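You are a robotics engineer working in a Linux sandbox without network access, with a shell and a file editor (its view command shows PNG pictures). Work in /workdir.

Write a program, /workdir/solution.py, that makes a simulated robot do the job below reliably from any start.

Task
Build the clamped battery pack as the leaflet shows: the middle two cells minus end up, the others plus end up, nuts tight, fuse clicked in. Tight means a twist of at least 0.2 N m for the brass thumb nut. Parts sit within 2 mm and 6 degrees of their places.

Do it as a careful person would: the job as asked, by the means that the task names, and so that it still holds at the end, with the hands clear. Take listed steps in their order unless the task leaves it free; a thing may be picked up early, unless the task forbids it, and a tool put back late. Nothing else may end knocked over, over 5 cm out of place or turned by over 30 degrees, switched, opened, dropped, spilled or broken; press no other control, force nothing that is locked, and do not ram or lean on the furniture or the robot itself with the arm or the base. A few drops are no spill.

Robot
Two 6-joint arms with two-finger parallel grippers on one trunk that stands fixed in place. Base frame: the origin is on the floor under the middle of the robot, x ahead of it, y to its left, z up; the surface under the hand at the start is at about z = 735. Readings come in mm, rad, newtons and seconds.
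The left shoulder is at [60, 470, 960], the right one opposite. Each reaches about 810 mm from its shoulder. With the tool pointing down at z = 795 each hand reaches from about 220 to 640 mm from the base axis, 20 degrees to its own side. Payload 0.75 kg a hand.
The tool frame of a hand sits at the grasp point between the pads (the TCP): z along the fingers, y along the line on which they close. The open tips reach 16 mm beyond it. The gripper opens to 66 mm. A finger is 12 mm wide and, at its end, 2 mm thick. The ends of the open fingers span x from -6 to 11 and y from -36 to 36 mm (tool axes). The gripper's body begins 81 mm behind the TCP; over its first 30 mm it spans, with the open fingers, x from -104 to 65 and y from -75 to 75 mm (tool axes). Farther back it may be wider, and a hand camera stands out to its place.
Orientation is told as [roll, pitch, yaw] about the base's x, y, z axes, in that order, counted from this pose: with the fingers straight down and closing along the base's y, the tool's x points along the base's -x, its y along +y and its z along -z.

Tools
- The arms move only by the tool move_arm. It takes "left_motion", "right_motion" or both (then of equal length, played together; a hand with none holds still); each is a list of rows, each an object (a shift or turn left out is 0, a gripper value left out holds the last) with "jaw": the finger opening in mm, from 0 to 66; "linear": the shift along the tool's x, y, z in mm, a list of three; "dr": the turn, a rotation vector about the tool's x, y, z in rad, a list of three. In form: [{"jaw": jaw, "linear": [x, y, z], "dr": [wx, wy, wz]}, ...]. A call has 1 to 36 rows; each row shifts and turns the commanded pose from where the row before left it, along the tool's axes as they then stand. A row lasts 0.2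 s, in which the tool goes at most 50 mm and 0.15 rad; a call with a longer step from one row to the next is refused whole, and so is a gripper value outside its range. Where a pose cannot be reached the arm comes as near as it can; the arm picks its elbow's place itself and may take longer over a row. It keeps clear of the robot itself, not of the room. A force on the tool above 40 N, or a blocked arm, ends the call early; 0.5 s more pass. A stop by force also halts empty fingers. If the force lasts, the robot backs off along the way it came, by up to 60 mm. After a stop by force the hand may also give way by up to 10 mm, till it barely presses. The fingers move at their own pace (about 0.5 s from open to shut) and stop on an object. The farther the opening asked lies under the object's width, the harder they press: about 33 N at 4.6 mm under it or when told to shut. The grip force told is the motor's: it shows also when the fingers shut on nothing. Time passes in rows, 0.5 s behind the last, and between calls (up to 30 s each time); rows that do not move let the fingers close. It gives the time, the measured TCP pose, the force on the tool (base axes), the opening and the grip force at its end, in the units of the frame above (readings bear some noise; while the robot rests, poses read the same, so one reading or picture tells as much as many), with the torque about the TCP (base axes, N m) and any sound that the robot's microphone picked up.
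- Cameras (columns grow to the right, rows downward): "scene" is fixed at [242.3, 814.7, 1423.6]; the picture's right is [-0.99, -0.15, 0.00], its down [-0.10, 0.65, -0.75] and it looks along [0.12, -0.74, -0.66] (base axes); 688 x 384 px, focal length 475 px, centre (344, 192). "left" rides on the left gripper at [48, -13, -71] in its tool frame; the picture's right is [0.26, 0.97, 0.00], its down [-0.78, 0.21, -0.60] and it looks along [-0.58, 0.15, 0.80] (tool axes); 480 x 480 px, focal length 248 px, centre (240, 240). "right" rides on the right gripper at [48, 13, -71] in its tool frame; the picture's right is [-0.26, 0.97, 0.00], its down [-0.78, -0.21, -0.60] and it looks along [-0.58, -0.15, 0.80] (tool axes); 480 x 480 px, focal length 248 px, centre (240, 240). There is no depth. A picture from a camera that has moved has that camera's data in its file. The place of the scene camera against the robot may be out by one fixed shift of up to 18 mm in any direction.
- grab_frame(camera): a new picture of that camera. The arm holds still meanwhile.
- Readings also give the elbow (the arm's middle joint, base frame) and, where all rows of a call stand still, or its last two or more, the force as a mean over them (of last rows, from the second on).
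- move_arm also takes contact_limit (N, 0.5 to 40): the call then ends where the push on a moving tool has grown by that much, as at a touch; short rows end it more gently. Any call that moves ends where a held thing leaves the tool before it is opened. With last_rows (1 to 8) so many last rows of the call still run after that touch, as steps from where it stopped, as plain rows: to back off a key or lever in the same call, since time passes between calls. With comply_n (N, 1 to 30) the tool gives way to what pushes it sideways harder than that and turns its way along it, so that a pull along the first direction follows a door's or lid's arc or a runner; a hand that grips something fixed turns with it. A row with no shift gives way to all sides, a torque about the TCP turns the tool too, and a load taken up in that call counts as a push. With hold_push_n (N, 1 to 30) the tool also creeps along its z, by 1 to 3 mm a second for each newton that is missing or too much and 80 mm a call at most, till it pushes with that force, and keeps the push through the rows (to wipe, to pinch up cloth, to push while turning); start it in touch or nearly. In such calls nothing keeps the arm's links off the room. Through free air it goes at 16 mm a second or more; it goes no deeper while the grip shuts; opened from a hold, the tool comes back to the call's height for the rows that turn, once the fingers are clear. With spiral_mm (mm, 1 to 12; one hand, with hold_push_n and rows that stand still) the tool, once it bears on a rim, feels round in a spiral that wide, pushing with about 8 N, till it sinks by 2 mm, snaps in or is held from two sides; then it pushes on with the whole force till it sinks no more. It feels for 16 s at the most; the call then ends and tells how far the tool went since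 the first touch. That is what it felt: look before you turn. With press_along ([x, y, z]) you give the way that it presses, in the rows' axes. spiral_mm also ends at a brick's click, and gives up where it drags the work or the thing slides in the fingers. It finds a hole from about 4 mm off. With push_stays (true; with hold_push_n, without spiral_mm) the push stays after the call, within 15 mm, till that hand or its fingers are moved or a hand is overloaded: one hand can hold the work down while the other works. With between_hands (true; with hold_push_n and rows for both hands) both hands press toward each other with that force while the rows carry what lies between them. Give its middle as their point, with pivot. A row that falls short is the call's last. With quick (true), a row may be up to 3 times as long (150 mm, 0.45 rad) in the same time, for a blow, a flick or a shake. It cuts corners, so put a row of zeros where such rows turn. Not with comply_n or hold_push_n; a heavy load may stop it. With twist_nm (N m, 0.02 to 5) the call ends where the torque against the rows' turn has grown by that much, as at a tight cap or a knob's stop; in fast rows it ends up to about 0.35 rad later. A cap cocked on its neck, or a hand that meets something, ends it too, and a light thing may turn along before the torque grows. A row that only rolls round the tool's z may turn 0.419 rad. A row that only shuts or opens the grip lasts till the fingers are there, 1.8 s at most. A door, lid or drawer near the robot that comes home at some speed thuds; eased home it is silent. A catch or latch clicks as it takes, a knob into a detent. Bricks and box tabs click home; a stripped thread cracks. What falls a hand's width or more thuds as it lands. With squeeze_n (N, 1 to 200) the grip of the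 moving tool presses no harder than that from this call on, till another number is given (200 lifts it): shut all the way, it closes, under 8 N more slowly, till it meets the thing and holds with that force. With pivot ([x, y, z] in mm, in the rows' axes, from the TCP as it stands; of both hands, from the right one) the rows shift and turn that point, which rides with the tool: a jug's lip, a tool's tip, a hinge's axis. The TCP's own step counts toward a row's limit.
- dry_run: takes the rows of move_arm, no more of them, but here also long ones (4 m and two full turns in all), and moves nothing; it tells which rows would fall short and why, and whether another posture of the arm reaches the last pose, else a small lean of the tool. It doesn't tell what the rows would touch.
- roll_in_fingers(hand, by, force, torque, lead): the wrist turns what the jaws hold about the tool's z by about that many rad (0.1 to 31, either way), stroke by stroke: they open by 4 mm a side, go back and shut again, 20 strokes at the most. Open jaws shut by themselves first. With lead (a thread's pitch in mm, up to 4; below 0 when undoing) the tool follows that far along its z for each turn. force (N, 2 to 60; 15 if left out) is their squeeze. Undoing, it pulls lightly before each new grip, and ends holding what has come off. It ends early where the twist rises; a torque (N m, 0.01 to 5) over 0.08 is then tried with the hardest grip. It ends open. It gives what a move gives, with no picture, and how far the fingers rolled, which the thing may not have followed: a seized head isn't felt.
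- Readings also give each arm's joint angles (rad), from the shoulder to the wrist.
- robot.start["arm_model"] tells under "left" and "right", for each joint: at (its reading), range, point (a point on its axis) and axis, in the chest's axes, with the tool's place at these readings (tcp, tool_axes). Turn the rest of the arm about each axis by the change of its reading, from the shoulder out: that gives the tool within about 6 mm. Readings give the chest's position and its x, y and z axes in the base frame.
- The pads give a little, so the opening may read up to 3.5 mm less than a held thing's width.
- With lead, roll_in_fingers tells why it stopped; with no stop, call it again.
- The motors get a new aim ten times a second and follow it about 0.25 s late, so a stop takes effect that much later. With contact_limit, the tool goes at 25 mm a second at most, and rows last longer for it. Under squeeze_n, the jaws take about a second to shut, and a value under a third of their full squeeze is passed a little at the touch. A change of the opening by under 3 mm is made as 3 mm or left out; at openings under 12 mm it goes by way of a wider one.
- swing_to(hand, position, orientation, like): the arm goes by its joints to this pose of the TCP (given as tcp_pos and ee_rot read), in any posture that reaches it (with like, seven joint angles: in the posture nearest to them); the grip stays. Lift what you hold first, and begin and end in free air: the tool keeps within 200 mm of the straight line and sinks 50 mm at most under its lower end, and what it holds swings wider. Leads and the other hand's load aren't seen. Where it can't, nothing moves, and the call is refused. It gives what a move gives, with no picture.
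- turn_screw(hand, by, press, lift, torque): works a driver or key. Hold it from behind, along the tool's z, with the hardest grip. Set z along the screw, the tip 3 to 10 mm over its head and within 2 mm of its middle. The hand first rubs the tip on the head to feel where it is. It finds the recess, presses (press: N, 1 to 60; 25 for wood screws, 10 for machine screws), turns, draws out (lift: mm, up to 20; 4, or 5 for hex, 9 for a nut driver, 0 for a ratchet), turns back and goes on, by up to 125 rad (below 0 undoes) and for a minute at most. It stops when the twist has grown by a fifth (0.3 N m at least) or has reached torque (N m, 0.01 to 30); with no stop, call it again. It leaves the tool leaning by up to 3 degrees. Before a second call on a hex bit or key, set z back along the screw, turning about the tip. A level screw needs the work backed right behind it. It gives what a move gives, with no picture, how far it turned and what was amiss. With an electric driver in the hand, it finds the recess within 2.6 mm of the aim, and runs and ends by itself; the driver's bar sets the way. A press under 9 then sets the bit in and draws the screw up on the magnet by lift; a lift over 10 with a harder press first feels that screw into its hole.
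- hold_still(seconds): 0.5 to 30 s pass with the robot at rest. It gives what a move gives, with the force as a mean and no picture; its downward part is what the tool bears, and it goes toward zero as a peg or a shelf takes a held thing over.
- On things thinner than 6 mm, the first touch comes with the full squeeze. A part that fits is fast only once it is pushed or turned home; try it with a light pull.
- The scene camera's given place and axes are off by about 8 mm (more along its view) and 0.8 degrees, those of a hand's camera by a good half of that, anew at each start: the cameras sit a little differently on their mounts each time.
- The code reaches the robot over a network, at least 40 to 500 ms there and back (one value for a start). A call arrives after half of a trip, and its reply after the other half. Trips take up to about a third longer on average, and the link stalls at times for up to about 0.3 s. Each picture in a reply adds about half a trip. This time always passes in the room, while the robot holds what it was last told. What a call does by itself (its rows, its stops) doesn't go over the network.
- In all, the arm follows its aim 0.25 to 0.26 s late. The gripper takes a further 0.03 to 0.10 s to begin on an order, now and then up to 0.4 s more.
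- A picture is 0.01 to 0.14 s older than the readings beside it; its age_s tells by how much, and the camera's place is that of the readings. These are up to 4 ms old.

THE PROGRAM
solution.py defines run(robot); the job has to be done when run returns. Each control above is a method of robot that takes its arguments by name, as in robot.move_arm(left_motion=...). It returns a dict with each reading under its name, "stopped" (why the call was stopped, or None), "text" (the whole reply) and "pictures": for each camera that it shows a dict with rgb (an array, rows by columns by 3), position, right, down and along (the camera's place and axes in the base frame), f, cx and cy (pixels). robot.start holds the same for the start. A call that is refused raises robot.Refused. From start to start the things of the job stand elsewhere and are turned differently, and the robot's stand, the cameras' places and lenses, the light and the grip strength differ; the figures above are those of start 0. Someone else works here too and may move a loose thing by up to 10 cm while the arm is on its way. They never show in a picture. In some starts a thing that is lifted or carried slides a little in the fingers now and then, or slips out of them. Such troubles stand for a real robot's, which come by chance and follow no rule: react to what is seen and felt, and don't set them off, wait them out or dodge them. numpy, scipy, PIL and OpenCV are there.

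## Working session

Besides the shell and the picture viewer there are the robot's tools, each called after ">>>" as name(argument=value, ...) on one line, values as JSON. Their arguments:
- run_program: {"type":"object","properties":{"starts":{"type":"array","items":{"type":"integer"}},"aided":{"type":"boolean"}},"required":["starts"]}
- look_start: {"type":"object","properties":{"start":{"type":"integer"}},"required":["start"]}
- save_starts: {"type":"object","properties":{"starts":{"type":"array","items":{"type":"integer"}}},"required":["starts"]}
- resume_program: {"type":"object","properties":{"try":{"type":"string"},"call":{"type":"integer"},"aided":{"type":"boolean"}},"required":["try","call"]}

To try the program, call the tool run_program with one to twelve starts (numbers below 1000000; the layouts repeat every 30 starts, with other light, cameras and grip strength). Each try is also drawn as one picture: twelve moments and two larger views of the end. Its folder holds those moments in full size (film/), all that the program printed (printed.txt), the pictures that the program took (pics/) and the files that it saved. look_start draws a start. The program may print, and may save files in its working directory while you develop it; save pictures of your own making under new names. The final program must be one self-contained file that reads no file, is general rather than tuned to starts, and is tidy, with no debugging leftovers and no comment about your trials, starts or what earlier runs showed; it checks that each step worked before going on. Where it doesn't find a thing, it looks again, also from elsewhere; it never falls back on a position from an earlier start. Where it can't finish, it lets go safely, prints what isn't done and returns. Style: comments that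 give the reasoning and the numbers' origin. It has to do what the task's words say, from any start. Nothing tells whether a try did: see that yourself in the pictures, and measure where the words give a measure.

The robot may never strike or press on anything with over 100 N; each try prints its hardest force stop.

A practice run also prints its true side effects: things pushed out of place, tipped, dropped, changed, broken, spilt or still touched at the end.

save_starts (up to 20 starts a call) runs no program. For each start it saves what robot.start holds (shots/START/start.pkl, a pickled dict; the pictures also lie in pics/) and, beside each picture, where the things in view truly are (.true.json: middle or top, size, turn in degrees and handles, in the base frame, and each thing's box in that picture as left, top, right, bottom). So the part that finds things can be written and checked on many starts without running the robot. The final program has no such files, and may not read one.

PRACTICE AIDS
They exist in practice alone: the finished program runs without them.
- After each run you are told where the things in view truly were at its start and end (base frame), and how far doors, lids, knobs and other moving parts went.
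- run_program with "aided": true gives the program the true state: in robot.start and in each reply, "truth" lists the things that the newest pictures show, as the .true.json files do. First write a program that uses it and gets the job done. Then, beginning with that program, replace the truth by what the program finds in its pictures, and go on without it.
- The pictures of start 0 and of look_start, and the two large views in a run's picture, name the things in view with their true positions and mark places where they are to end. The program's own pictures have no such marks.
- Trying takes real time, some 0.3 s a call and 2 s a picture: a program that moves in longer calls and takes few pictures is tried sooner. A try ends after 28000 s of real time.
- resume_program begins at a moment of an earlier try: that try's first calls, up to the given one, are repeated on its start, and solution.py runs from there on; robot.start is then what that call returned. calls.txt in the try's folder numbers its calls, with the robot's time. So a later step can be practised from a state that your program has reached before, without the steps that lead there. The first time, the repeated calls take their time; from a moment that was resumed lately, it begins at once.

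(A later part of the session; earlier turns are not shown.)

```bash
cd /workdir && cat src/d_vision.py
```

```text
# ---------------------------------------------------------------------------
# Vision.  A part is found by its colour and outline, then its edges are
# fitted to the picture to a fraction of a pixel.
# ---------------------------------------------------------------------------
SIGHT_RANGE = 470.0       # farther off, a pixel covers 2 mm and the small parts blur
GLARE = 215               # of 255, in all three colours
MAP_PITCH = 2.0
MAP = np.stack(np.meshgrid(*(np.arange(*span, MAP_PITCH) for span in BENCH), indexing='ij'), -1)


class Fit:
    """A shape's pose in a camera's frame, and what the picture alone says about it."""

    def __init__(self, view, place, slope, misfit, share, shown):
        self.arm, self.joints, self.place = view.arm, view.joints, place
        self.share = share       # of the edges that should show, so many were found
        self.shown = shown       # of all edges that face the camera, so many are not hidden
        self.merit = share - np.abs(misfit).mean() / 2
        basis, self.root = np.linalg.qr(slope)
        self.offset = basis.T @ misfit

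    def misfit(self, place):
        """Six numbers, in standard deviations, for how badly another pose would match the picture."""
        return self.root @ unstep(inv(self.place) @ place) - self.offset

    @property
    def pose(self):
        return self.arm.camera_at(self.joints, self.arm.errors) @ self.place


def good(fit, share=0.8, shown=0.4):
    return fit is not None and fit.share > share and fit.shown > shown


def agreed(spreads, sightings):
    """The step from a guess that suits several pictures best.  A sighting is a fit and the guess in its camera's frame."""
    return best_step(lambda six: np.concatenate([six / spreads] + [fit.misfit(at @ step(six)) for fit, at in sightings]))


def best_of(fits):
    return max((fit for fit in fits if fit), key=lambda fit: fit.merit, default=None)


class View:
    """One picture of a hand camera."""

    def __init__(self, picture, arm, hiding=(1, -1)):
        self.picture, self.rgb, self.focal = picture, picture['rgb'], picture['f']
        self.centre = np.array([picture['cx'], picture['cy']]) - 0.5
        self.arm, self.joints, self.jaw = arm, arm.joints, arm.jaw
        self.smooth = cv2.GaussianBlur(self.rgb.astype('f4'), (0, 0), 0.6)
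        self.covered, self.colours, self.images = np.zeros(self.rgb.shape[:2], 'u1'), {}, {}
        for corners in finger_hulls(self.jaw) if arm.mount is not None else ():
            if np.sign(corners[:, 1].mean()) in hiding:
                self.cover(carry(inv(arm.mount), corners), 3)

    @property
    def camera(self):
        return self.arm.camera_at(self.joints, self.arm.errors)

    def cover(self, points, margin):
        """Leave out what a convex thing with these corners (camera frame) covers."""
        cv2.fillConvexPoly(self.covered, self.hull(points), 1)
        cv2.polylines(self.covered, [self.hull(points)], True, 1, 2 * margin)

    def hull(self, points):
        return cv2.convexHull(np.clip(self.pixels(points), -3000, 3000).round().astype('i4'))

    def pixels(self, points):
        return points[..., :2] / np.maximum(points[..., 2:], 1) * self.focal + self.centre

    def shows(self, pixels):
        inside = ((pixels > 3) & (pixels < np.array(self.covered.shape[::-1]) - 4)).all(-1)
        column, row = np.moveaxis(np.where(inside[..., None], pixels + 0.5, 0).astype(int), -1, 0)
        return inside & (self.covered[row, column] == 0)

    def faces(self, point):
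        seen = carry(inv(self.camera), point)
        return norm(seen) < SIGHT_RANGE and np.abs(seen[:2]).max() < seen[2] * 1.1

    def outline(self, shape, place, blockers=()):
        """The edge samples that should show: points, pixels, normals in the picture, and weights."""
        eye = inv(place)[:3, 3]
        points, tangents, weights = shape.samples(eye)
        seen = carry(place, points)
        pixels = self.pixels(seen)
        keep = self.shows(pixels) & (seen[:, 2] > 10) & ~shape.hides(points, eye)
        for other, at in blockers:
            keep &= ~other.hides(carry(inv(at), seen), inv(at)[:3, 3], 0.3)
        along = unit(self.pixels(carry(place, points + 0.1 * tangents)) - pixels)
        return points[keep], pixels[keep], along[keep, ::-1] * (1, -1), weights[keep]

    def edge_images(self, shape):
        """The channels in which to look for a shape's edges, and the grain of those.

        The grain is the edge's direction at each pixel, as cosine and sine of twice its angle; it fades where there is none.
        """
        copper = shape in PLATES
        if copper not in self.images:
            # Brightness and two colour differences.  Copper has dark sides and reflections, so there the hue counts most.
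            image = cv2.transform(self.smooth, np.array([[.33, .34, .33], [1, -1, 0], [.4, .4, -.8]], 'f4'))
            if copper:
                image = np.dstack([image[..., :2] / 2, 200 * image[..., 1] / (self.smooth[..., :2].sum(2) + 20)])
            blurred = cv2.GaussianBlur(image, (0, 0), 1.0)
            across, down = cv2.Sobel(blurred, -1, 1, 0) / 8, cv2.Sobel(blurred, -1, 0, 1) / 8
            xx, yy, xy = (across ** 2).sum(2), (down ** 2).sum(2), (across * down).sum(2)
            self.images = {copper: (image, np.dstack([xx - yy, 2 * xy]) * ((1 - self.covered) / (xx + yy + 6))[..., None])}
        return self.images[copper]

    def seek_edges(self, shape, pixels, normals, reach):
        """Offset and contrast of the most likely edge within `reach` pixels along each normal."""
        offsets = np.arange(-2 * reach - 3, 2 * reach + 4) * 0.5
        profile = 0
        for aside in (-1, 0, 1):
            at = (pixels + normals[:, ::-1] * (aside, -aside))[:, None] + normals[:, None] * offsets[:, None]
            profile = profile + cv2.remap(self.edge_images(shape)[0], at.astype('f4'), None, cv2.INTER_CUBIC,
                                          borderMode=cv2.BORDER_REPLICATE) / 3
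        rise, offsets = norm(profile[:, 2:] - profile[:, :-2], axis=2), offsets[2:-2]
        peak = (rise[:, 1:-1] >= rise[:, :-2]) & (rise[:, 1:-1] > rise[:, 2:])
        score = peak * np.sqrt(rise[:, 1:-1]) * np.exp(-0.7 * (offsets / reach) ** 2)
        rows, best = np.arange(len(pixels)), score.argmax(1)
        before, top, after = (rise[rows, best + k] for k in range(3))
        found = score[rows, best] > 0
        return found * (offsets[best] + 0.25 * (before - after) / np.minimum(before - 2 * top + after, -1e-6)), found * top

    def fit(self, shape, guess, prior, blockers=(), reaches=(4, 3, 2, 2)):
        """Move a shape from a guess (camera frame) till its edges lie on the picture's.  None if too little shows."""
        place = guess
        for reach in reaches:
            points, pixels, normals, weights = self.outline(shape, place, blockers)
            if len(points) < 10:
                return None
            offsets, contrast = self.seek_edges(shape, pixels, normals, reach)
            goals = (pixels * normals).sum(1) + offsets
            for turn in range(4):
                seen = carry(place, points)
                misfit = goals - (self.pixels(seen) * normals).sum(1)
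                slope = np.c_[normals, -(normals * seen[:, :2]).sum(1) / seen[:, 2]] * self.focal / seen[:, 2:]
                slope = slope @ place[:3, :3]
                # Faint edges and outliers count less.  Neighbours err alike, hence all of 0.8 px a sample.
                trust = np.sqrt(weights / (1 + 25 / (contrast ** 2 + 1e-9)) / (1 + (4 * misfit / reach) ** 2)) / 0.8
                slope = np.c_[slope, np.cross(points, slope)] * trust[:, None]
                if turn < 3:
                    place = place @ step(np.linalg.solve(slope.T @ slope + prior, slope.T @ (misfit * trust)
                                                         - prior @ unstep(inv(guess) @ place)))
        found = (np.abs(misfit) < 1) & (contrast > 4)
        # Sunlight on bare metal blooms over the edges round it, so an edge that is missing there says little.
        glare = self.sample(self.smooth, place[None], points)[0].min(1) > GLARE
        share = weights @ found / (weights @ (1 - 0.8 * (glare & ~found)))
        return Fit(self, place, slope, misfit * trust, share, weights.sum() / shape.samples(inv(place)[:3, 3])[2].sum())

    def match(self, shape, places, blockers=()):
        """For many nearby poses (camera frame): how well the picture's edges run along the shape's."""
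        points, _, normals, weights = self.outline(shape, places[len(places) // 2], blockers)
        if len(points) < 10:
            return np.zeros(len(places))
        wanted = np.c_[normals[:, 0] ** 2 - normals[:, 1] ** 2, 2 * normals.prod(1)] * (weights / weights.sum())[:, None]
        grain, wanted = self.edge_images(shape)[1], wanted.ravel().astype('f4')
        return np.concatenate([self.sample(grain, part, points).reshape(len(part), -1) @ wanted
                               for part in np.array_split(places, len(places) // 300 + 1)])

    def sample(self, image, places, points):
        """An image's values where a shape's points fall, for each of its poses."""
        x, y, z = np.swapaxes(places[:, :3], 0, 1).astype('f4') @ np.c_[points, np.ones(len(points))].T.astype('f4')
        scale, (across, down) = float(self.focal) / np.maximum(z, 1), self.centre.tolist()
        return cv2.remap(image, x * scale + across, y * scale + down, cv2.INTER_LINEAR)

    def sight(self, shape, guess, span, sink=1.0, lean=0.005, blockers=()):
        """Fit a thing that rests within `span` mm of a pose (base frame).

        Its height and tilt are taken as known to `sink` mm and `lean` rad.
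        """
        camera, middle = inv(self.camera), carry(guess, shape.middle)
        still = shape.ends == 0 and abs(guess[2, 2]) > 0.9
        across = np.linspace(-span, span, 13)
        turns = [0] if still else np.linspace(-1, 1, 7) * min(0.2, span / norm(shape.middle - shape.skin, axis=1).max())
        tries = grid(across, across, sink * np.array([-1.5, 0, 1.5] if sink > 3 else [0]), turns)
        places = camera @ pose(tries[:, :3] + middle, about(2, tries[:, 3])) @ pose(-middle) @ guess
        scores, fits = self.match(shape, places, [(other, camera @ at) for other, at in blockers]), []
        # From close by the steps span several pixels, and the best of them may put an edge on its neighbour.
        for _ in range(4 if norm(carry(camera, middle)) < 200 else 1):
            best = scores.argmax()
            fits.append(self.refine(shape, self.camera @ places[best], spread((span, span, sink), (lean, lean, 0.1)),
                                    blockers, (6, 4, 3, 2, 2) if sink > 3 else (3, 2, 2)))
            if good(fits[-1], 0.93, 0):
                break
            scores[norm(tries[:, :2] - tries[best, :2], axis=1) < span / 5] = -1
        return best_of(fits)

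    def refine(self, shape, guess, prior, blockers, reaches=(3, 2, 2)):
        """Fit a thing from a close guess.  The guess, its prior and the blockers are in the base frame."""
        camera, axes = inv(self.camera), np.kron(np.eye(2), guess[:3, :3])
        return self.fit(shape, camera @ guess, axes.T @ prior @ axes, [(other, camera @ at) for other, at in blockers], reaches)

    def sight_held(self, shape, grip, doubt, blockers=()):
        """Fit the thing in the fingers.

        Between flat pads it can only shift along x and z and turn about y; `doubt` gives by about how much.
        """
        # A finger hides some of it only where the thing or the camera stands out past that finger.
        across = np.append(carry(grip, shape.skin)[:, 1], self.arm.mount[1, 3])
        view = View(self.picture, self.arm, [side for side in (1, -1) if (side * across).max() > self.jaw / 2 + 2])
        camera, pitches = inv(self.camera), (0.8, 0.8, 0.02)
        tries = grid(*(np.arange(-n, n + 1) * pitch for n, pitch in zip(3 * (np.array(doubt) // pitches), pitches)))
        places = camera @ self.arm.hand_at(self.joints) @ pose(np.insert(tries[:, :2], 1, 0, 1), about(1, tries[:, 2])) @ grip
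        blockers = [(other, camera @ at) for other, at in blockers]
        # Where the picture leaves it open, the thing has most likely not moved.
        place = places[(view.match(shape, places, blockers) - 0.015 * norm(tries / doubt, axis=1)).argmax()]
        slope = jacobian(lambda six: unstep(grip @ step(six) @ inv(grip)), np.zeros(6))[1]
        skew = 0.06 if shape is FUSE else 0.008       # the fuse's ends are too narrow for the pads to square it
        return view.fit(shape, place, slope.T @ spread((doubt[0], 0.3, doubt[1] / 2), (skew, doubt[2] / 2, skew)) @ slope,
                        blockers, (3, 2, 2))

    @property
    def tint(self):
        """Log of red over green, of blue over green, and of brightness, each against the bench's wood."""
        red, green, blue = np.moveaxis(np.log(self.smooth + 4) - self.arm.wood.astype('f4'), -1, 0)
        return red - green, blue - green, (red + green + blue) / 3

    def colour(self, name):
        """1 where a pixel has this colour, -1 where not.  Limits lie between the parts' measured tints."""
        if not self.colours:
            red, blue, bright = self.tint
            glare = self.smooth[..., 0] > 246        # on copper and brass, red saturates first
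            self.colours = {'wood': (np.abs(red) < 0.075) & (np.abs(blue) < 0.11) & (bright > -0.8),
                            'grey': (blue > 0.13) & (blue < 0.42) & (red < -0.03),
                            'white': (blue > 0.06) & (blue < 0.42) & (red < 0.03) & (bright > -0.35),
                            'purple': blue > 0.48,
                            'orange': (red > 0.13) & (blue < 0) | glare & (blue < 0.12),
                            'yellow': (blue < -0.2) & (red < 0.22) | glare & (red < 0),
                            'warm': (blue < 0.06) & (bright > -0.8) | (red > 0.13) & (blue < 0) | glare & (blue < 0.12)}
        return (2 * self.colours[name].astype('f4') - 1) * (1 - self.covered)

    def overhead(self, image, z):
        """An image of this picture laid on the MAP, as if all in it lay so high over the bench."""
        (left, front), size = MAP[0, 0], MAP.shape[1::-1]
        plane = inv(self.camera)[:3] @ [[0, MAP_PITCH, left], [MAP_PITCH, 0, front], [0, 0, TABLE + z], [0, 0, 1]]
        lens = np.c_[np.eye(3, 2) * self.focal, [*self.centre, 1]]
        eye, along = self.camera[:3, 3], self.camera[:3, 2]
        x, y, z = MAP[:, :1, 0] - eye[0], MAP[:1, :, 1] - eye[1], TABLE - eye[2]
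        near = (x ** 2 + z ** 2 < SIGHT_RANGE ** 2 - y ** 2) & (x * along[0] + z * along[2] > 30 - y * along[1])
        return cv2.warpPerspective(image, lens @ plane, size, flags=cv2.INTER_LINEAR | cv2.WARP_INVERSE_MAP) * near

    def bare(self):
        """Where on the MAP this picture shows bare bench: the colour of wood, and no edges near."""
        shade = cv2.GaussianBlur(self.tint[2], (0, 0), 1.0)
        rough = np.hypot(cv2.Sobel(shade, -1, 1, 0), cv2.Sobel(shade, -1, 0, 1)) / 8 > 0.035
        plain = (self.colour('wood') > 0) & ~rough
        return self.overhead(cv2.erode(plain.astype('f4'), np.ones((5, 5))), 0) > 0.9

    def clear_of(self, things):
        """1 where the picture shows none of these things, else 0."""
        clear = np.ones(self.covered.shape, 'u1')
        for thing in things:
            for corners in thing.shape.hulls:
                seen = carry(inv(self.camera) @ thing.pose, corners)
                if seen[:, 2].min() > 10:
                    cv2.fillConvexPoly(clear, self.hull(seen), 0)
        return clear

    def without(self, things, shape):
        """This picture, for matching a shape to only those edges that these things do not explain."""
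        view, (image, grain) = copy.copy(self), self.edge_images(shape)
        left = np.ones(self.covered.shape, 'u1')
        for thing in things:
            for pixel in self.outline(thing.shape, inv(self.camera) @ thing.pose)[1].round().astype(int):
                cv2.circle(left, pixel.tolist(), 2, 0, -1)
        view.images = {shape in PLATES: (image, grain * left[..., None])}
        return view

    def candidates(self, stance, known):
        """Poses on the bench where a stance's pattern of colour shows, the best first."""
        scores, yaws = np.zeros((2, *MAP.shape[:2]))
        for yaw, score in pattern_scores(stance, [self], known):
            yaws[score > scores] = yaw
            scores = np.maximum(score, scores)
        found = []
        while len(found) < 8 and scores.max() > 0.4:
            best = np.unravel_index(scores.argmax(), scores.shape)
            found.append(flat(*MAP[best], TABLE, yaws[best]))
            scores[norm(MAP - MAP[best], axis=2) < (40 if stance.shape in SLABS else 14)] = 0
        return found

    def polarity(self, at, blockers):
        """Above 0 where a cell at this pose has its black band at the minus end, below 0 where at the other."""
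        place = inv(self.camera) @ at
        eye = inv(place)[:3, 3]
        facing = math.atan2(eye[1], eye[0]) + np.linspace(-0.8, 0.8, 9)
        votes = 0
        for z, way in ((4.5, -1), (60.5, 1)):
            points = np.c_[9 * np.cos(facing), 9 * np.sin(facing), np.full(9, z)]
            seen = carry(place, points)
            keep = self.shows(self.pixels(seen))
            for other, where in blockers:
                keep &= ~other.hides(carry(inv(where) @ at, points), inv(where)[:3] @ self.camera[:, 3], 1)
            wide = min(4, 6 * self.focal * norm(eye[:2]) / norm(seen[4]) ** 2)       # the band, in pixels
            votes += way * wide * keep @ self.sample(self.colour('purple'), place[None], points)[0] / 9
        return votes

    def copper(self, plate, at):
        """1 if a plate's face shows at this pose, -1 if not.

        An empty pocket has the same outline, but grey plastic or the cells' caps in it.  Copper may glare as pale as wood.
        """
        points = np.vstack([circle(4) + (x, y) for x in ((-12, 12) if plate is WIDE else (0,)) for y in (-12, 12)])
        return self.sample(self.colour('warm'), (inv(self.camera) @ at)[None], np.insert(points, 2, 4, axis=1)).mean()

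    def likeness(self, stance, at):
        """How well the picture shows a stance's pattern at this pose: 1 is perfect."""
        place = (inv(self.camera) @ at)[None]
        return sum(weight * self.sample(self.colour(name), place, np.insert(points, 2, z, axis=1)).mean()
                   for name, z, points, weight in stance.pattern)


def pattern_scores(stance, views, known=()):
    """Yaw by yaw, how well the pictures show a stance's pattern at each cell of the MAP, beside the known things."""
    clear = {view: view.clear_of(known) for view in views}
    layers = [(sum(view.overhead(view.colour(name) * clear[view], z) for view in views), points, weight / len(views))
              for name, z, points, weight in stance.pattern]
    for yaw in [0] if stance.round else np.arange(0, math.pi, (5 if stance.shape in SLABS else 10) * DEG):
        score = 0
        for layer, points, weight in layers:
            cells = np.round(points @ rot(Z * yaw)[:2, :2].T / MAP_PITCH).astype(int)
            half = np.abs(cells).max()
            padded, (rows, columns) = np.pad(layer, half), layer.shape
            score = score + sum(padded[i:i + rows, j:j + columns] for i, j in cells + half) * (weight / len(cells))
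        yield yaw, score


def locate(shape, guess, views):
    """Fit a thing to several pictures at once, which fixes its height and tilt.  Gives the share found, and its pose."""
    at = guess
    for reach in (4, 4, 3, 3, 2, 2):
        fits = {view: fit for view in views if (fit := view.refine(shape, at, spread(0.3, 0.005), [], [reach]))}
        at = guess @ agreed((3, 3, 3, 0.03, 0.03, 0.1), [(fit, inv(view.camera) @ guess) for view, fit in fits.items()])
    return np.mean([fit.share for fit in fits.values()]) if len(fits) > 1 else 0, at


def find_mount(views, sign):
    """The camera's pose in the hand frame, from the fingers at several openings."""
    along, right = unit(np.array([-0.578, 0.152 * sign, 0.802])), np.array([0.256 * sign, 0.967, 0])   # from the task
    right = unit(right - along * (along @ right))
    told = inv(pose((48, -13 * sign, -71), np.c_[right, np.cross(along, right), along])) @ TCP_TO_HAND
    hand = told
    for span in (17, 2):
        places = hand @ pose(grid(*[np.linspace(-span, span, 21)] * 3))
        hand = places[sum(view.match(finger_edges(view.jaw), places) for view in views).argmax()]
    fits = [view.fit(finger_edges(view.jaw), hand, spread(5, 0.05)) for view in views]
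    if min(fit.share if fit else 0 for fit in fits) < 0.5:
        raise Trouble('the fingers do not show clearly')
    # The mount's turn is told to about a third of a degree, its place only to several mm.
    misfit = lambda six: np.concatenate([unstep(inv(told) @ hand @ step(six)) / np.repeat([6, 0.006], 3)]
                                        + [fit.misfit(hand @ step(six)) for fit in fits])
    return inv(hand @ best_step(misfit))


def find_wood(views):
    """The bench's colour in one camera: most of what it sees of the middle of the bench is bare wood."""
    samples = []
    for view in views:
        seen = carry(inv(view.camera), grid(np.arange(280, 620, 10), np.arange(0, 350, 10), [TABLE]))
        column, row = view.pixels(seen)[view.shows(view.pixels(seen)) & (seen[:, 2] > 10)].round().astype(int).T
        samples.append(view.smooth[row, column])
    return np.median(np.log(np.vstack(samples) + 4), 0)


def calibrate(arms, stays):
    """Fit the arms' errors to all sightings.

    A stay is a thing with the fits made while it stood untouched.  It stands
    level at a known height, so only its place and turn on the bench are free.
    """
    fits = [fit for stay in stays for fit in stay.fits]
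    owner = np.array([k for k, stay in enumerate(stays) for _ in stay.fits])
    camera = np.array([arms.index(fit.arm) for fit in fits])
    joints, roots, offsets, undo = (np.array(list(map(get, fits))) for get in (
        lambda f: f.joints, lambda f: f.root, lambda f: f.offset, lambda f: inv(f.place)))

    def misfits(error, move):
        cameras = np.zeros((len(fits), 4, 4))
        for k, arm in enumerate(arms):
            cameras[camera == k] = arm.camera_at(joints[camera == k], arm.errors + error)
        poses = np.array([stay.pose for stay in stays])
        poses = pose(poses[:, :3, 3] + (*move[:2], 0), rot(Z * move[2]) @ poses[:, :3, :3])
        return (roots @ unstep(undo @ inv(cameras) @ poses[owner])[..., None])[..., 0] - offsets

    count = len(ERROR_SPREAD)
    for _ in range(5):
        off, slope = jacobian(lambda v: misfits(v[:count], v[count:]).ravel(), np.zeros(count + 3))
        off, slope = off.reshape(-1, 6), slope.reshape(len(fits), 6, -1)
        badness = (off ** 2).sum(1)
        trust = 1 / np.sqrt(1 + badness / max(12, 2 * np.median(badness)))      # a wrong match must not count
        full = np.zeros((len(fits), 6, 2 * count + 3 * len(stays)))
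        for row, part, k, j in zip(full, slope, camera, owner):
            row[:, k * count:(k + 1) * count], row[:, 2 * count + 3 * j:][:, :3] = part[:, :count], part[:, count:]
        full = (full * trust[:, None, None]).reshape(6 * len(fits), -1)
        hold = np.r_[ERROR_SPREAD, ERROR_SPREAD, np.tile([50, 50, 0.1], len(stays))] ** -2.0
        known = np.r_[arms[0].errors, arms[1].errors, np.zeros(3 * len(stays))]
        change = -np.linalg.solve(full.T @ full + np.diag(hold), full.T @ (off * trust[:, None]).ravel() + hold * known)
        for k, arm in enumerate(arms):
            arm.errors = arm.errors + change[k * count:(k + 1) * count]
        for stay, (x, y, yaw) in zip(stays, change[2 * count:].reshape(-1, 3)):
            stay.pose = pose(stay.pose[:3, 3] + (x, y, 0), rot(Z * yaw) @ stay.pose[:3, :3])
    return badness
```

```bash
cd /workdir && cat src/e_world.py
```

```text
# ---------------------------------------------------------------------------
# What is on the bench.
# ---------------------------------------------------------------------------
class Thing:
    def __init__(self, shape, at, askew=False):
        self.shape, self.pose = shape, at
        self.fits = []           # the sightings since it was last touched
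        self.grip = None         # its pose in the hand frame, while it is held
        self.seat = None         # its pose in the pack, once it is built in
        self.askew = askew       # it has fallen onto something else, so its height and tilt are only roughly known
        self.handled = False     # once it has been held, pictures are no longer asked which way round it is
        self.twists = [0, 0]     # of a nut, the two highest that were read in tightening it

    @property
    def middle(self):
        return carry(self.pose, self.shape.middle)

    @property
    def skin(self):
        return carry(self.pose, self.shape.skin)

    @property
    def underside(self):
        """How high over the bench its lowest point is."""
        return self.skin[:, 2].min() - TABLE

    @property
    def stacked(self):
        """Whether it is a plate that lies higher than the rack, and so on copper or orange, where its edges are faint."""
        return self.shape in PLATES and self.middle[2] > TABLE + RACK + 4

    def footprint(self):
        """The part of the MAP under it."""
        corners = (self.skin[:, 1::-1] - MAP[0, 0, ::-1]) / MAP_PITCH
        return cv2.fillConvexPoly(np.zeros(MAP.shape[:2], 'u1'), cv2.convexHull(corners.round().astype('i4')), 1) > 0


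def distance_to(region):
    """For each cell of the MAP, how far off the nearest cell of a region is."""
    return cv2.distanceTransform((~region).astype('u1'), cv2.DIST_L2, 5) * MAP_PITCH


def levelled(at, like):
    """A measured pose, with the height and tilt of the pose that it is known to resemble."""
    return pose((*at[:2, 3], like[2, 3]), rot(Z * yaw_of(at @ inv(like))) @ like[:3, :3])


class World:
    """The parts that have been found, and the lie of the bench round them."""

    def __init__(self, arms):
        self.arms, self.things = arms, []
        self.stays = []                              # things, each with its sightings at one place
        self.bare = np.zeros(MAP.shape[:2], bool)    # where there is nothing but the bench and loose parts
        self.relief = np.zeros((0, 3))               # points on top of whatever else there is
        self.last_seen = {}                          # for each shape, where one of them went missing

    def all(self, shape):
        return [thing for thing in self.things if thing.shape is shape]

    def others(self, but):
        """All things but this one.  The pack stands for all that is built into it."""
        return [thing for thing in self.things if thing is not but and (thing.seat is None or not but or but.shape is not PACK)]

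    def with_only(self, things):
        """A world to plan in that has just these things."""
        world = copy.copy(self)
        world.things = list(things)
        return world

    def missing(self):
        return [shape for shape, count in COUNTS.items() if len(self.all(shape)) < count]

    def touch(self, thing):
        """The thing may be moved from now on, so later sightings do not go with the earlier ones."""
        if thing in self.stays:
            stay = self.stays[self.stays.index(thing)] = Thing(thing.shape, thing.pose)
            stay.fits, thing.fits = thing.fits, []

    def calibrate(self):
        if any(stay.fits for stay in self.stays):
            calibrate(self.arms, [stay for stay in self.stays if stay.fits])

    def blockers(self, but, at):
        """What may hide a thing at this pose: the other things near it, and the block or stand that it is in."""
        near = [(thing.shape, thing.pose) for thing in self.others(but) if norm(thing.middle[:2] - at[:2, 3]) < 150]
        if but.shape is CELL and abs(carry(at, CELL.middle)[2] - TABLE - BLOCK_FLOOR - CELL.middle[2]) < 2:
            near.append((WELL, flat(*at[:2, 3], TABLE)))
        if but.shape is FUSE and at[2, 2] > 0.9 and abs(at[2, 3] - TABLE - FUSE_STAND) < 2:
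            near.append((STAND, at))
        return near

    def sight(self, view, thing, span, sink=1.0, lean=0.005):
        if thing.askew:
            sink, lean = 4.0, 0.1
        return view.sight(thing.shape, thing.pose, span, sink, lean, self.blockers(thing, thing.pose))

    def find_bearings(self, views):
        """Calibrate roughly on the four big parts, which can be told even from a camera that is 6 degrees out."""
        stays = []
        for stance in STANCES[:len(SLABS)]:
            fits = {view: best_of(view.sight(stance.shape, at @ rest, 10, sink=10, lean=0.05)
                                  for at in view.candidates(stance, [])[:3] for rest in stance.rests) for view in views}
            fits = {view: fit for view, fit in fits.items() if good(fit, 0.85, 0.6)}
            if fits:
                first = best_of(fits.values()).pose
                stays.append(Thing(stance.shape, flat(*first[:2, 3], TABLE, yaw_of(first))))
                for view, fit in fits.items():
                    if stance.shape.ends == 2 and fit.pose[:3, 0] @ first[:3, 0] < 0:
                        fit = view.fit(stance.shape, fit.place @ EITHER_WAY[1], spread(5, 0.05))
                    stays[-1].fits.append(fit)
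        if stays:
            calibrate(self.arms, stays)
        return stays

    def discover(self, shape, views, usual=True, askew=False):
        """Add the things of this shape that the pictures show, the most convincing first."""
        trials = []
        for stance in STANCES:
            for view in views if stance.shape is shape and (askew or stance.usual == usual) else ():
                for at in view.candidates(stance, self.things):
                    if askew and norm(at[:2, 3] - self.last_seen[shape][:2]) > 130:
                        continue
                    if min(norm((at[:3, 3] - shoulder(arm.sign))[:2]) for arm in self.arms) > 765:
                        continue       # no hand gets so far; the leaflet there has drawings of the parts
                    if any(stance is other and norm((at - spot)[:2, 3]) < 6 and (weight > 0.25 or abs(at[:3, 0] @ spot[:3, 0]) > 0.95)
                           for weight, other, spot, _ in trials):
                        continue       # this has been tried from another picture
                    fits = {self.sight(view, Thing(shape, pose(Z * 5 * askew) @ at @ rest, askew), 6): rest for rest in stance.rests}
                    fit = best_of(fits)
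                    if good(fit, 0.72, 0.3):
                        thing = Thing(shape, fit.pose if askew else levelled(fit.pose, at @ fits[fit]), askew)
                        at = thing.pose @ inv(fits[fit])
                        self.orient(thing, views)
                        trials.append((self.weigh(thing, stance, at, views), stance, at, thing))
        before = len(self.things)
        for weight, _, _, thing in sorted(trials, key=lambda trial: -trial[0]):
            if weight > 0.25 and shape in self.missing() and not self.overlaps(thing):
                self.things.append(thing)
                self.stays += [] if askew else [thing]
        if len(self.things) > before and shape in self.missing():       # the new ones explain what they hide
            self.discover(shape, views, usual, askew)

    def rummage(self, shape, views):
        """Look for a thing that has fallen onto others, or leans on them.  It may have their colour, so edges count most."""
        lost, trials = self.last_seen[shape][:2], []
        hosts = [thing for thing in self.things if norm(thing.middle[:2] - lost) < 190]
        tops = {4 * round((carry(host.pose, host.shape.hulls[0])[:, 2].max() - TABLE) / 4) for host in hosts}
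        rest, near = [view.without(hosts, shape) for view in views], norm(MAP - lost, axis=2) < 150
        for stance in [mishap for usual in on_bench(shape) for mishap in usual.mishaps(tops | {RACK, BLOCK_TOP})]:
            for yaw, score in pattern_scores(stance, views):
                likely = near & (score > 0.3)
                for way in stance.rests if likely.any() else ():
                    places = pose(np.insert(MAP[likely], 2, TABLE, axis=1), rot(Z * yaw)) @ way
                    edges = np.mean([view.match(shape, inv(view.camera) @ places) for view in rest], 0)
                    trials.append(max(zip(edges + score[likely] / 3, places), key=lambda trial: trial[0]))
        taken = self.solids(None)
        for score, at in sorted(trials, key=lambda trial: -trial[0])[:60]:
            thing = Thing(shape, at)
            under = taken[norm(taken[:, :2] - thing.middle[:2], axis=1) < 4, 2].max(initial=TABLE)
            if score > 0.4 and under < thing.middle[2]:
                gap = TABLE + thing.underside - under       # it cannot float just over what is under its middle
                share, thing.pose = locate(shape, pose(-Z * gap * (gap < 9)) @ at, views)
                if share > (0.6 if thing.stacked else 0.75) and under < thing.middle[2]:
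                    return self.things.append(thing)

    def review(self, views):
        """Forget the loose things that these pictures should show and do not, and add those that are missing."""
        for thing in [thing for thing in self.things if thing.seat is None and thing.grip is None]:
            fits = [self.sight(view, thing, 5) for view in views if view.faces(thing.middle)]
            fits = [fit for fit in fits if good(fit, 0, 0.6)]
            if fits and not any(good(fit, 0.6) for fit in fits):
                self.forget(thing)
        for usual, askew in ((True, False), (False, False), (False, True)):
            for shape in self.missing():
                if not askew or shape in self.last_seen:
                    self.discover(shape, views, usual, askew)
        self.chart(views)

    def forget(self, thing):
        self.touch(thing)
        self.things = [other for other in self.things if other is not thing]
        self.last_seen[thing.shape] = thing.middle

    def weigh(self, thing, stance, at, views):
        """The evidence for a thing.  A true part has its edges and colours in every picture that shows its place."""
        total, par = 0, 0.7 if thing.shape is CELL else 0.8       # a cell's cap may glare so that its rings do not show
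        for view in views:
            fit = self.sight(view, thing, 3) if view.faces(thing.middle) else None
            if fit and fit.shown > 0.3:
                likeness = view.likeness(stance, fit.pose @ inv(thing.pose) @ at) / fit.shown ** 0.5
                evidence = fit.shown * (2 * (fit.share - par) + max(likeness - 0.45, -0.35))      # glare spoils colours
                if thing.shape is CELL and evidence < 0:       # within 20 degrees or so of its axis, that glare hides all of it
                    evidence *= min(1, norm(unit(inv(fit.place)[:3, 3] - Z * 65)[:2]) / 0.4) ** 2
                total += evidence
                if good(fit):
                    thing.fits.append(fit)
        return total

    def overlaps(self, thing):
        """Whether it would take up another thing's room.  One that lies askew may have its rim on another."""
        inner = distance_to(~thing.footprint())
        inner = inner > (0.8 * inner.max() if thing.askew else 3)
        return any((inner & other.footprint()).any() for other in self.things if other.grip is None)

    def orient(self, thing, views):
        """Some parts look much the same when turned.  Tells whether the pictures speak for the turned pose, and takes it."""
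        if thing.handled or thing.shape not in LOOKALIKE:
            return False
        turned, votes = thing.pose @ LOOKALIKE[thing.shape], 0
        blockers = self.blockers(thing, thing.pose)
        for view in views:
            fits = [view.sight(thing.shape, at, 3, blockers=blockers) for at in (thing.pose, turned) if view.faces(thing.middle)]
            if fits and all(good(fit, 0.5, 0.3) for fit in fits):
                votes += (view.polarity(fits[0].pose, blockers) if thing.shape is CELL
                          else fits[0].shown * (fits[0].merit - fits[1].merit))
        if votes < 0:
            thing.pose, thing.fits = turned, []
        return votes < 0

    def chart(self, views):
        """Map the bare bench.  All else is taken to rise from its edge as steeply as the leaflet, 4 in 1."""
        self.bare |= np.any([view.bare() for view in views], 0)
        # The leaflet stands at the back, and the tallest of the other things are bottles of 88 mm.
        tallest = np.select([MAP[..., 0] < 250, MAP[..., 0] < 600], [0.0, 90.0], 300.0)
        for thing in self.things:
            near = distance_to(thing.footprint())
            if thing.underside < 2:
                self.bare |= near < 12               # its shadow, and the bench that it hides
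            elif thing.seat is None and thing.grip is None:
                self.bare &= near > 8
                tallest[near < 30] = RACK / 2 if thing.shape in PLATES else BLOCK_TOP      # the rails are under the plates
        self.bare = cv2.morphologyEx(self.bare.astype('u1'), cv2.MORPH_CLOSE, np.ones((5, 5))) > 0       # specks are grain
        self.relief = np.dstack([MAP, np.minimum(4 * distance_to(self.bare) - 16, tallest)])[::4, ::4].reshape(-1, 3)
        self.relief = self.relief[self.relief[:, 2] > 0] + Z * TABLE

    def solids(self, but):
        """Points on all things but this one."""
        return np.vstack([thing.skin for thing in self.others(but)] + [np.zeros((0, 3))])

    def spots(self, thing, rest, margin):
        """Poses in which a thing could be set down, resting so, with this much bare bench round it."""
        taken = np.any([~self.bare] + [other.footprint() for other in self.others(thing)], 0)
        free = distance_to(taken | (MAP[..., 0] < 245))
        any_way = thing.shape.ends == 0 and abs(rest[2, 2]) > 0.5
        x, y, yaw = grid(np.arange(265, 560, 12), np.arange(-220, 400, 12), [0] if any_way else np.arange(16) * math.pi / 8).T
        spots = pose(np.c_[x, y, 0 * x + TABLE], about(2, yaw)) @ rest
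        for point in thing.shape.skin[::len(thing.shape.skin) // 150 + 1]:
            cells = ((spots[:, :2, :3] @ point + spots[:, :2, 3] - MAP[0, 0]) / MAP_PITCH).round().astype(int)
            spots = spots[free[cells[:, 0], cells[:, 1]] > margin]
        return spots
```

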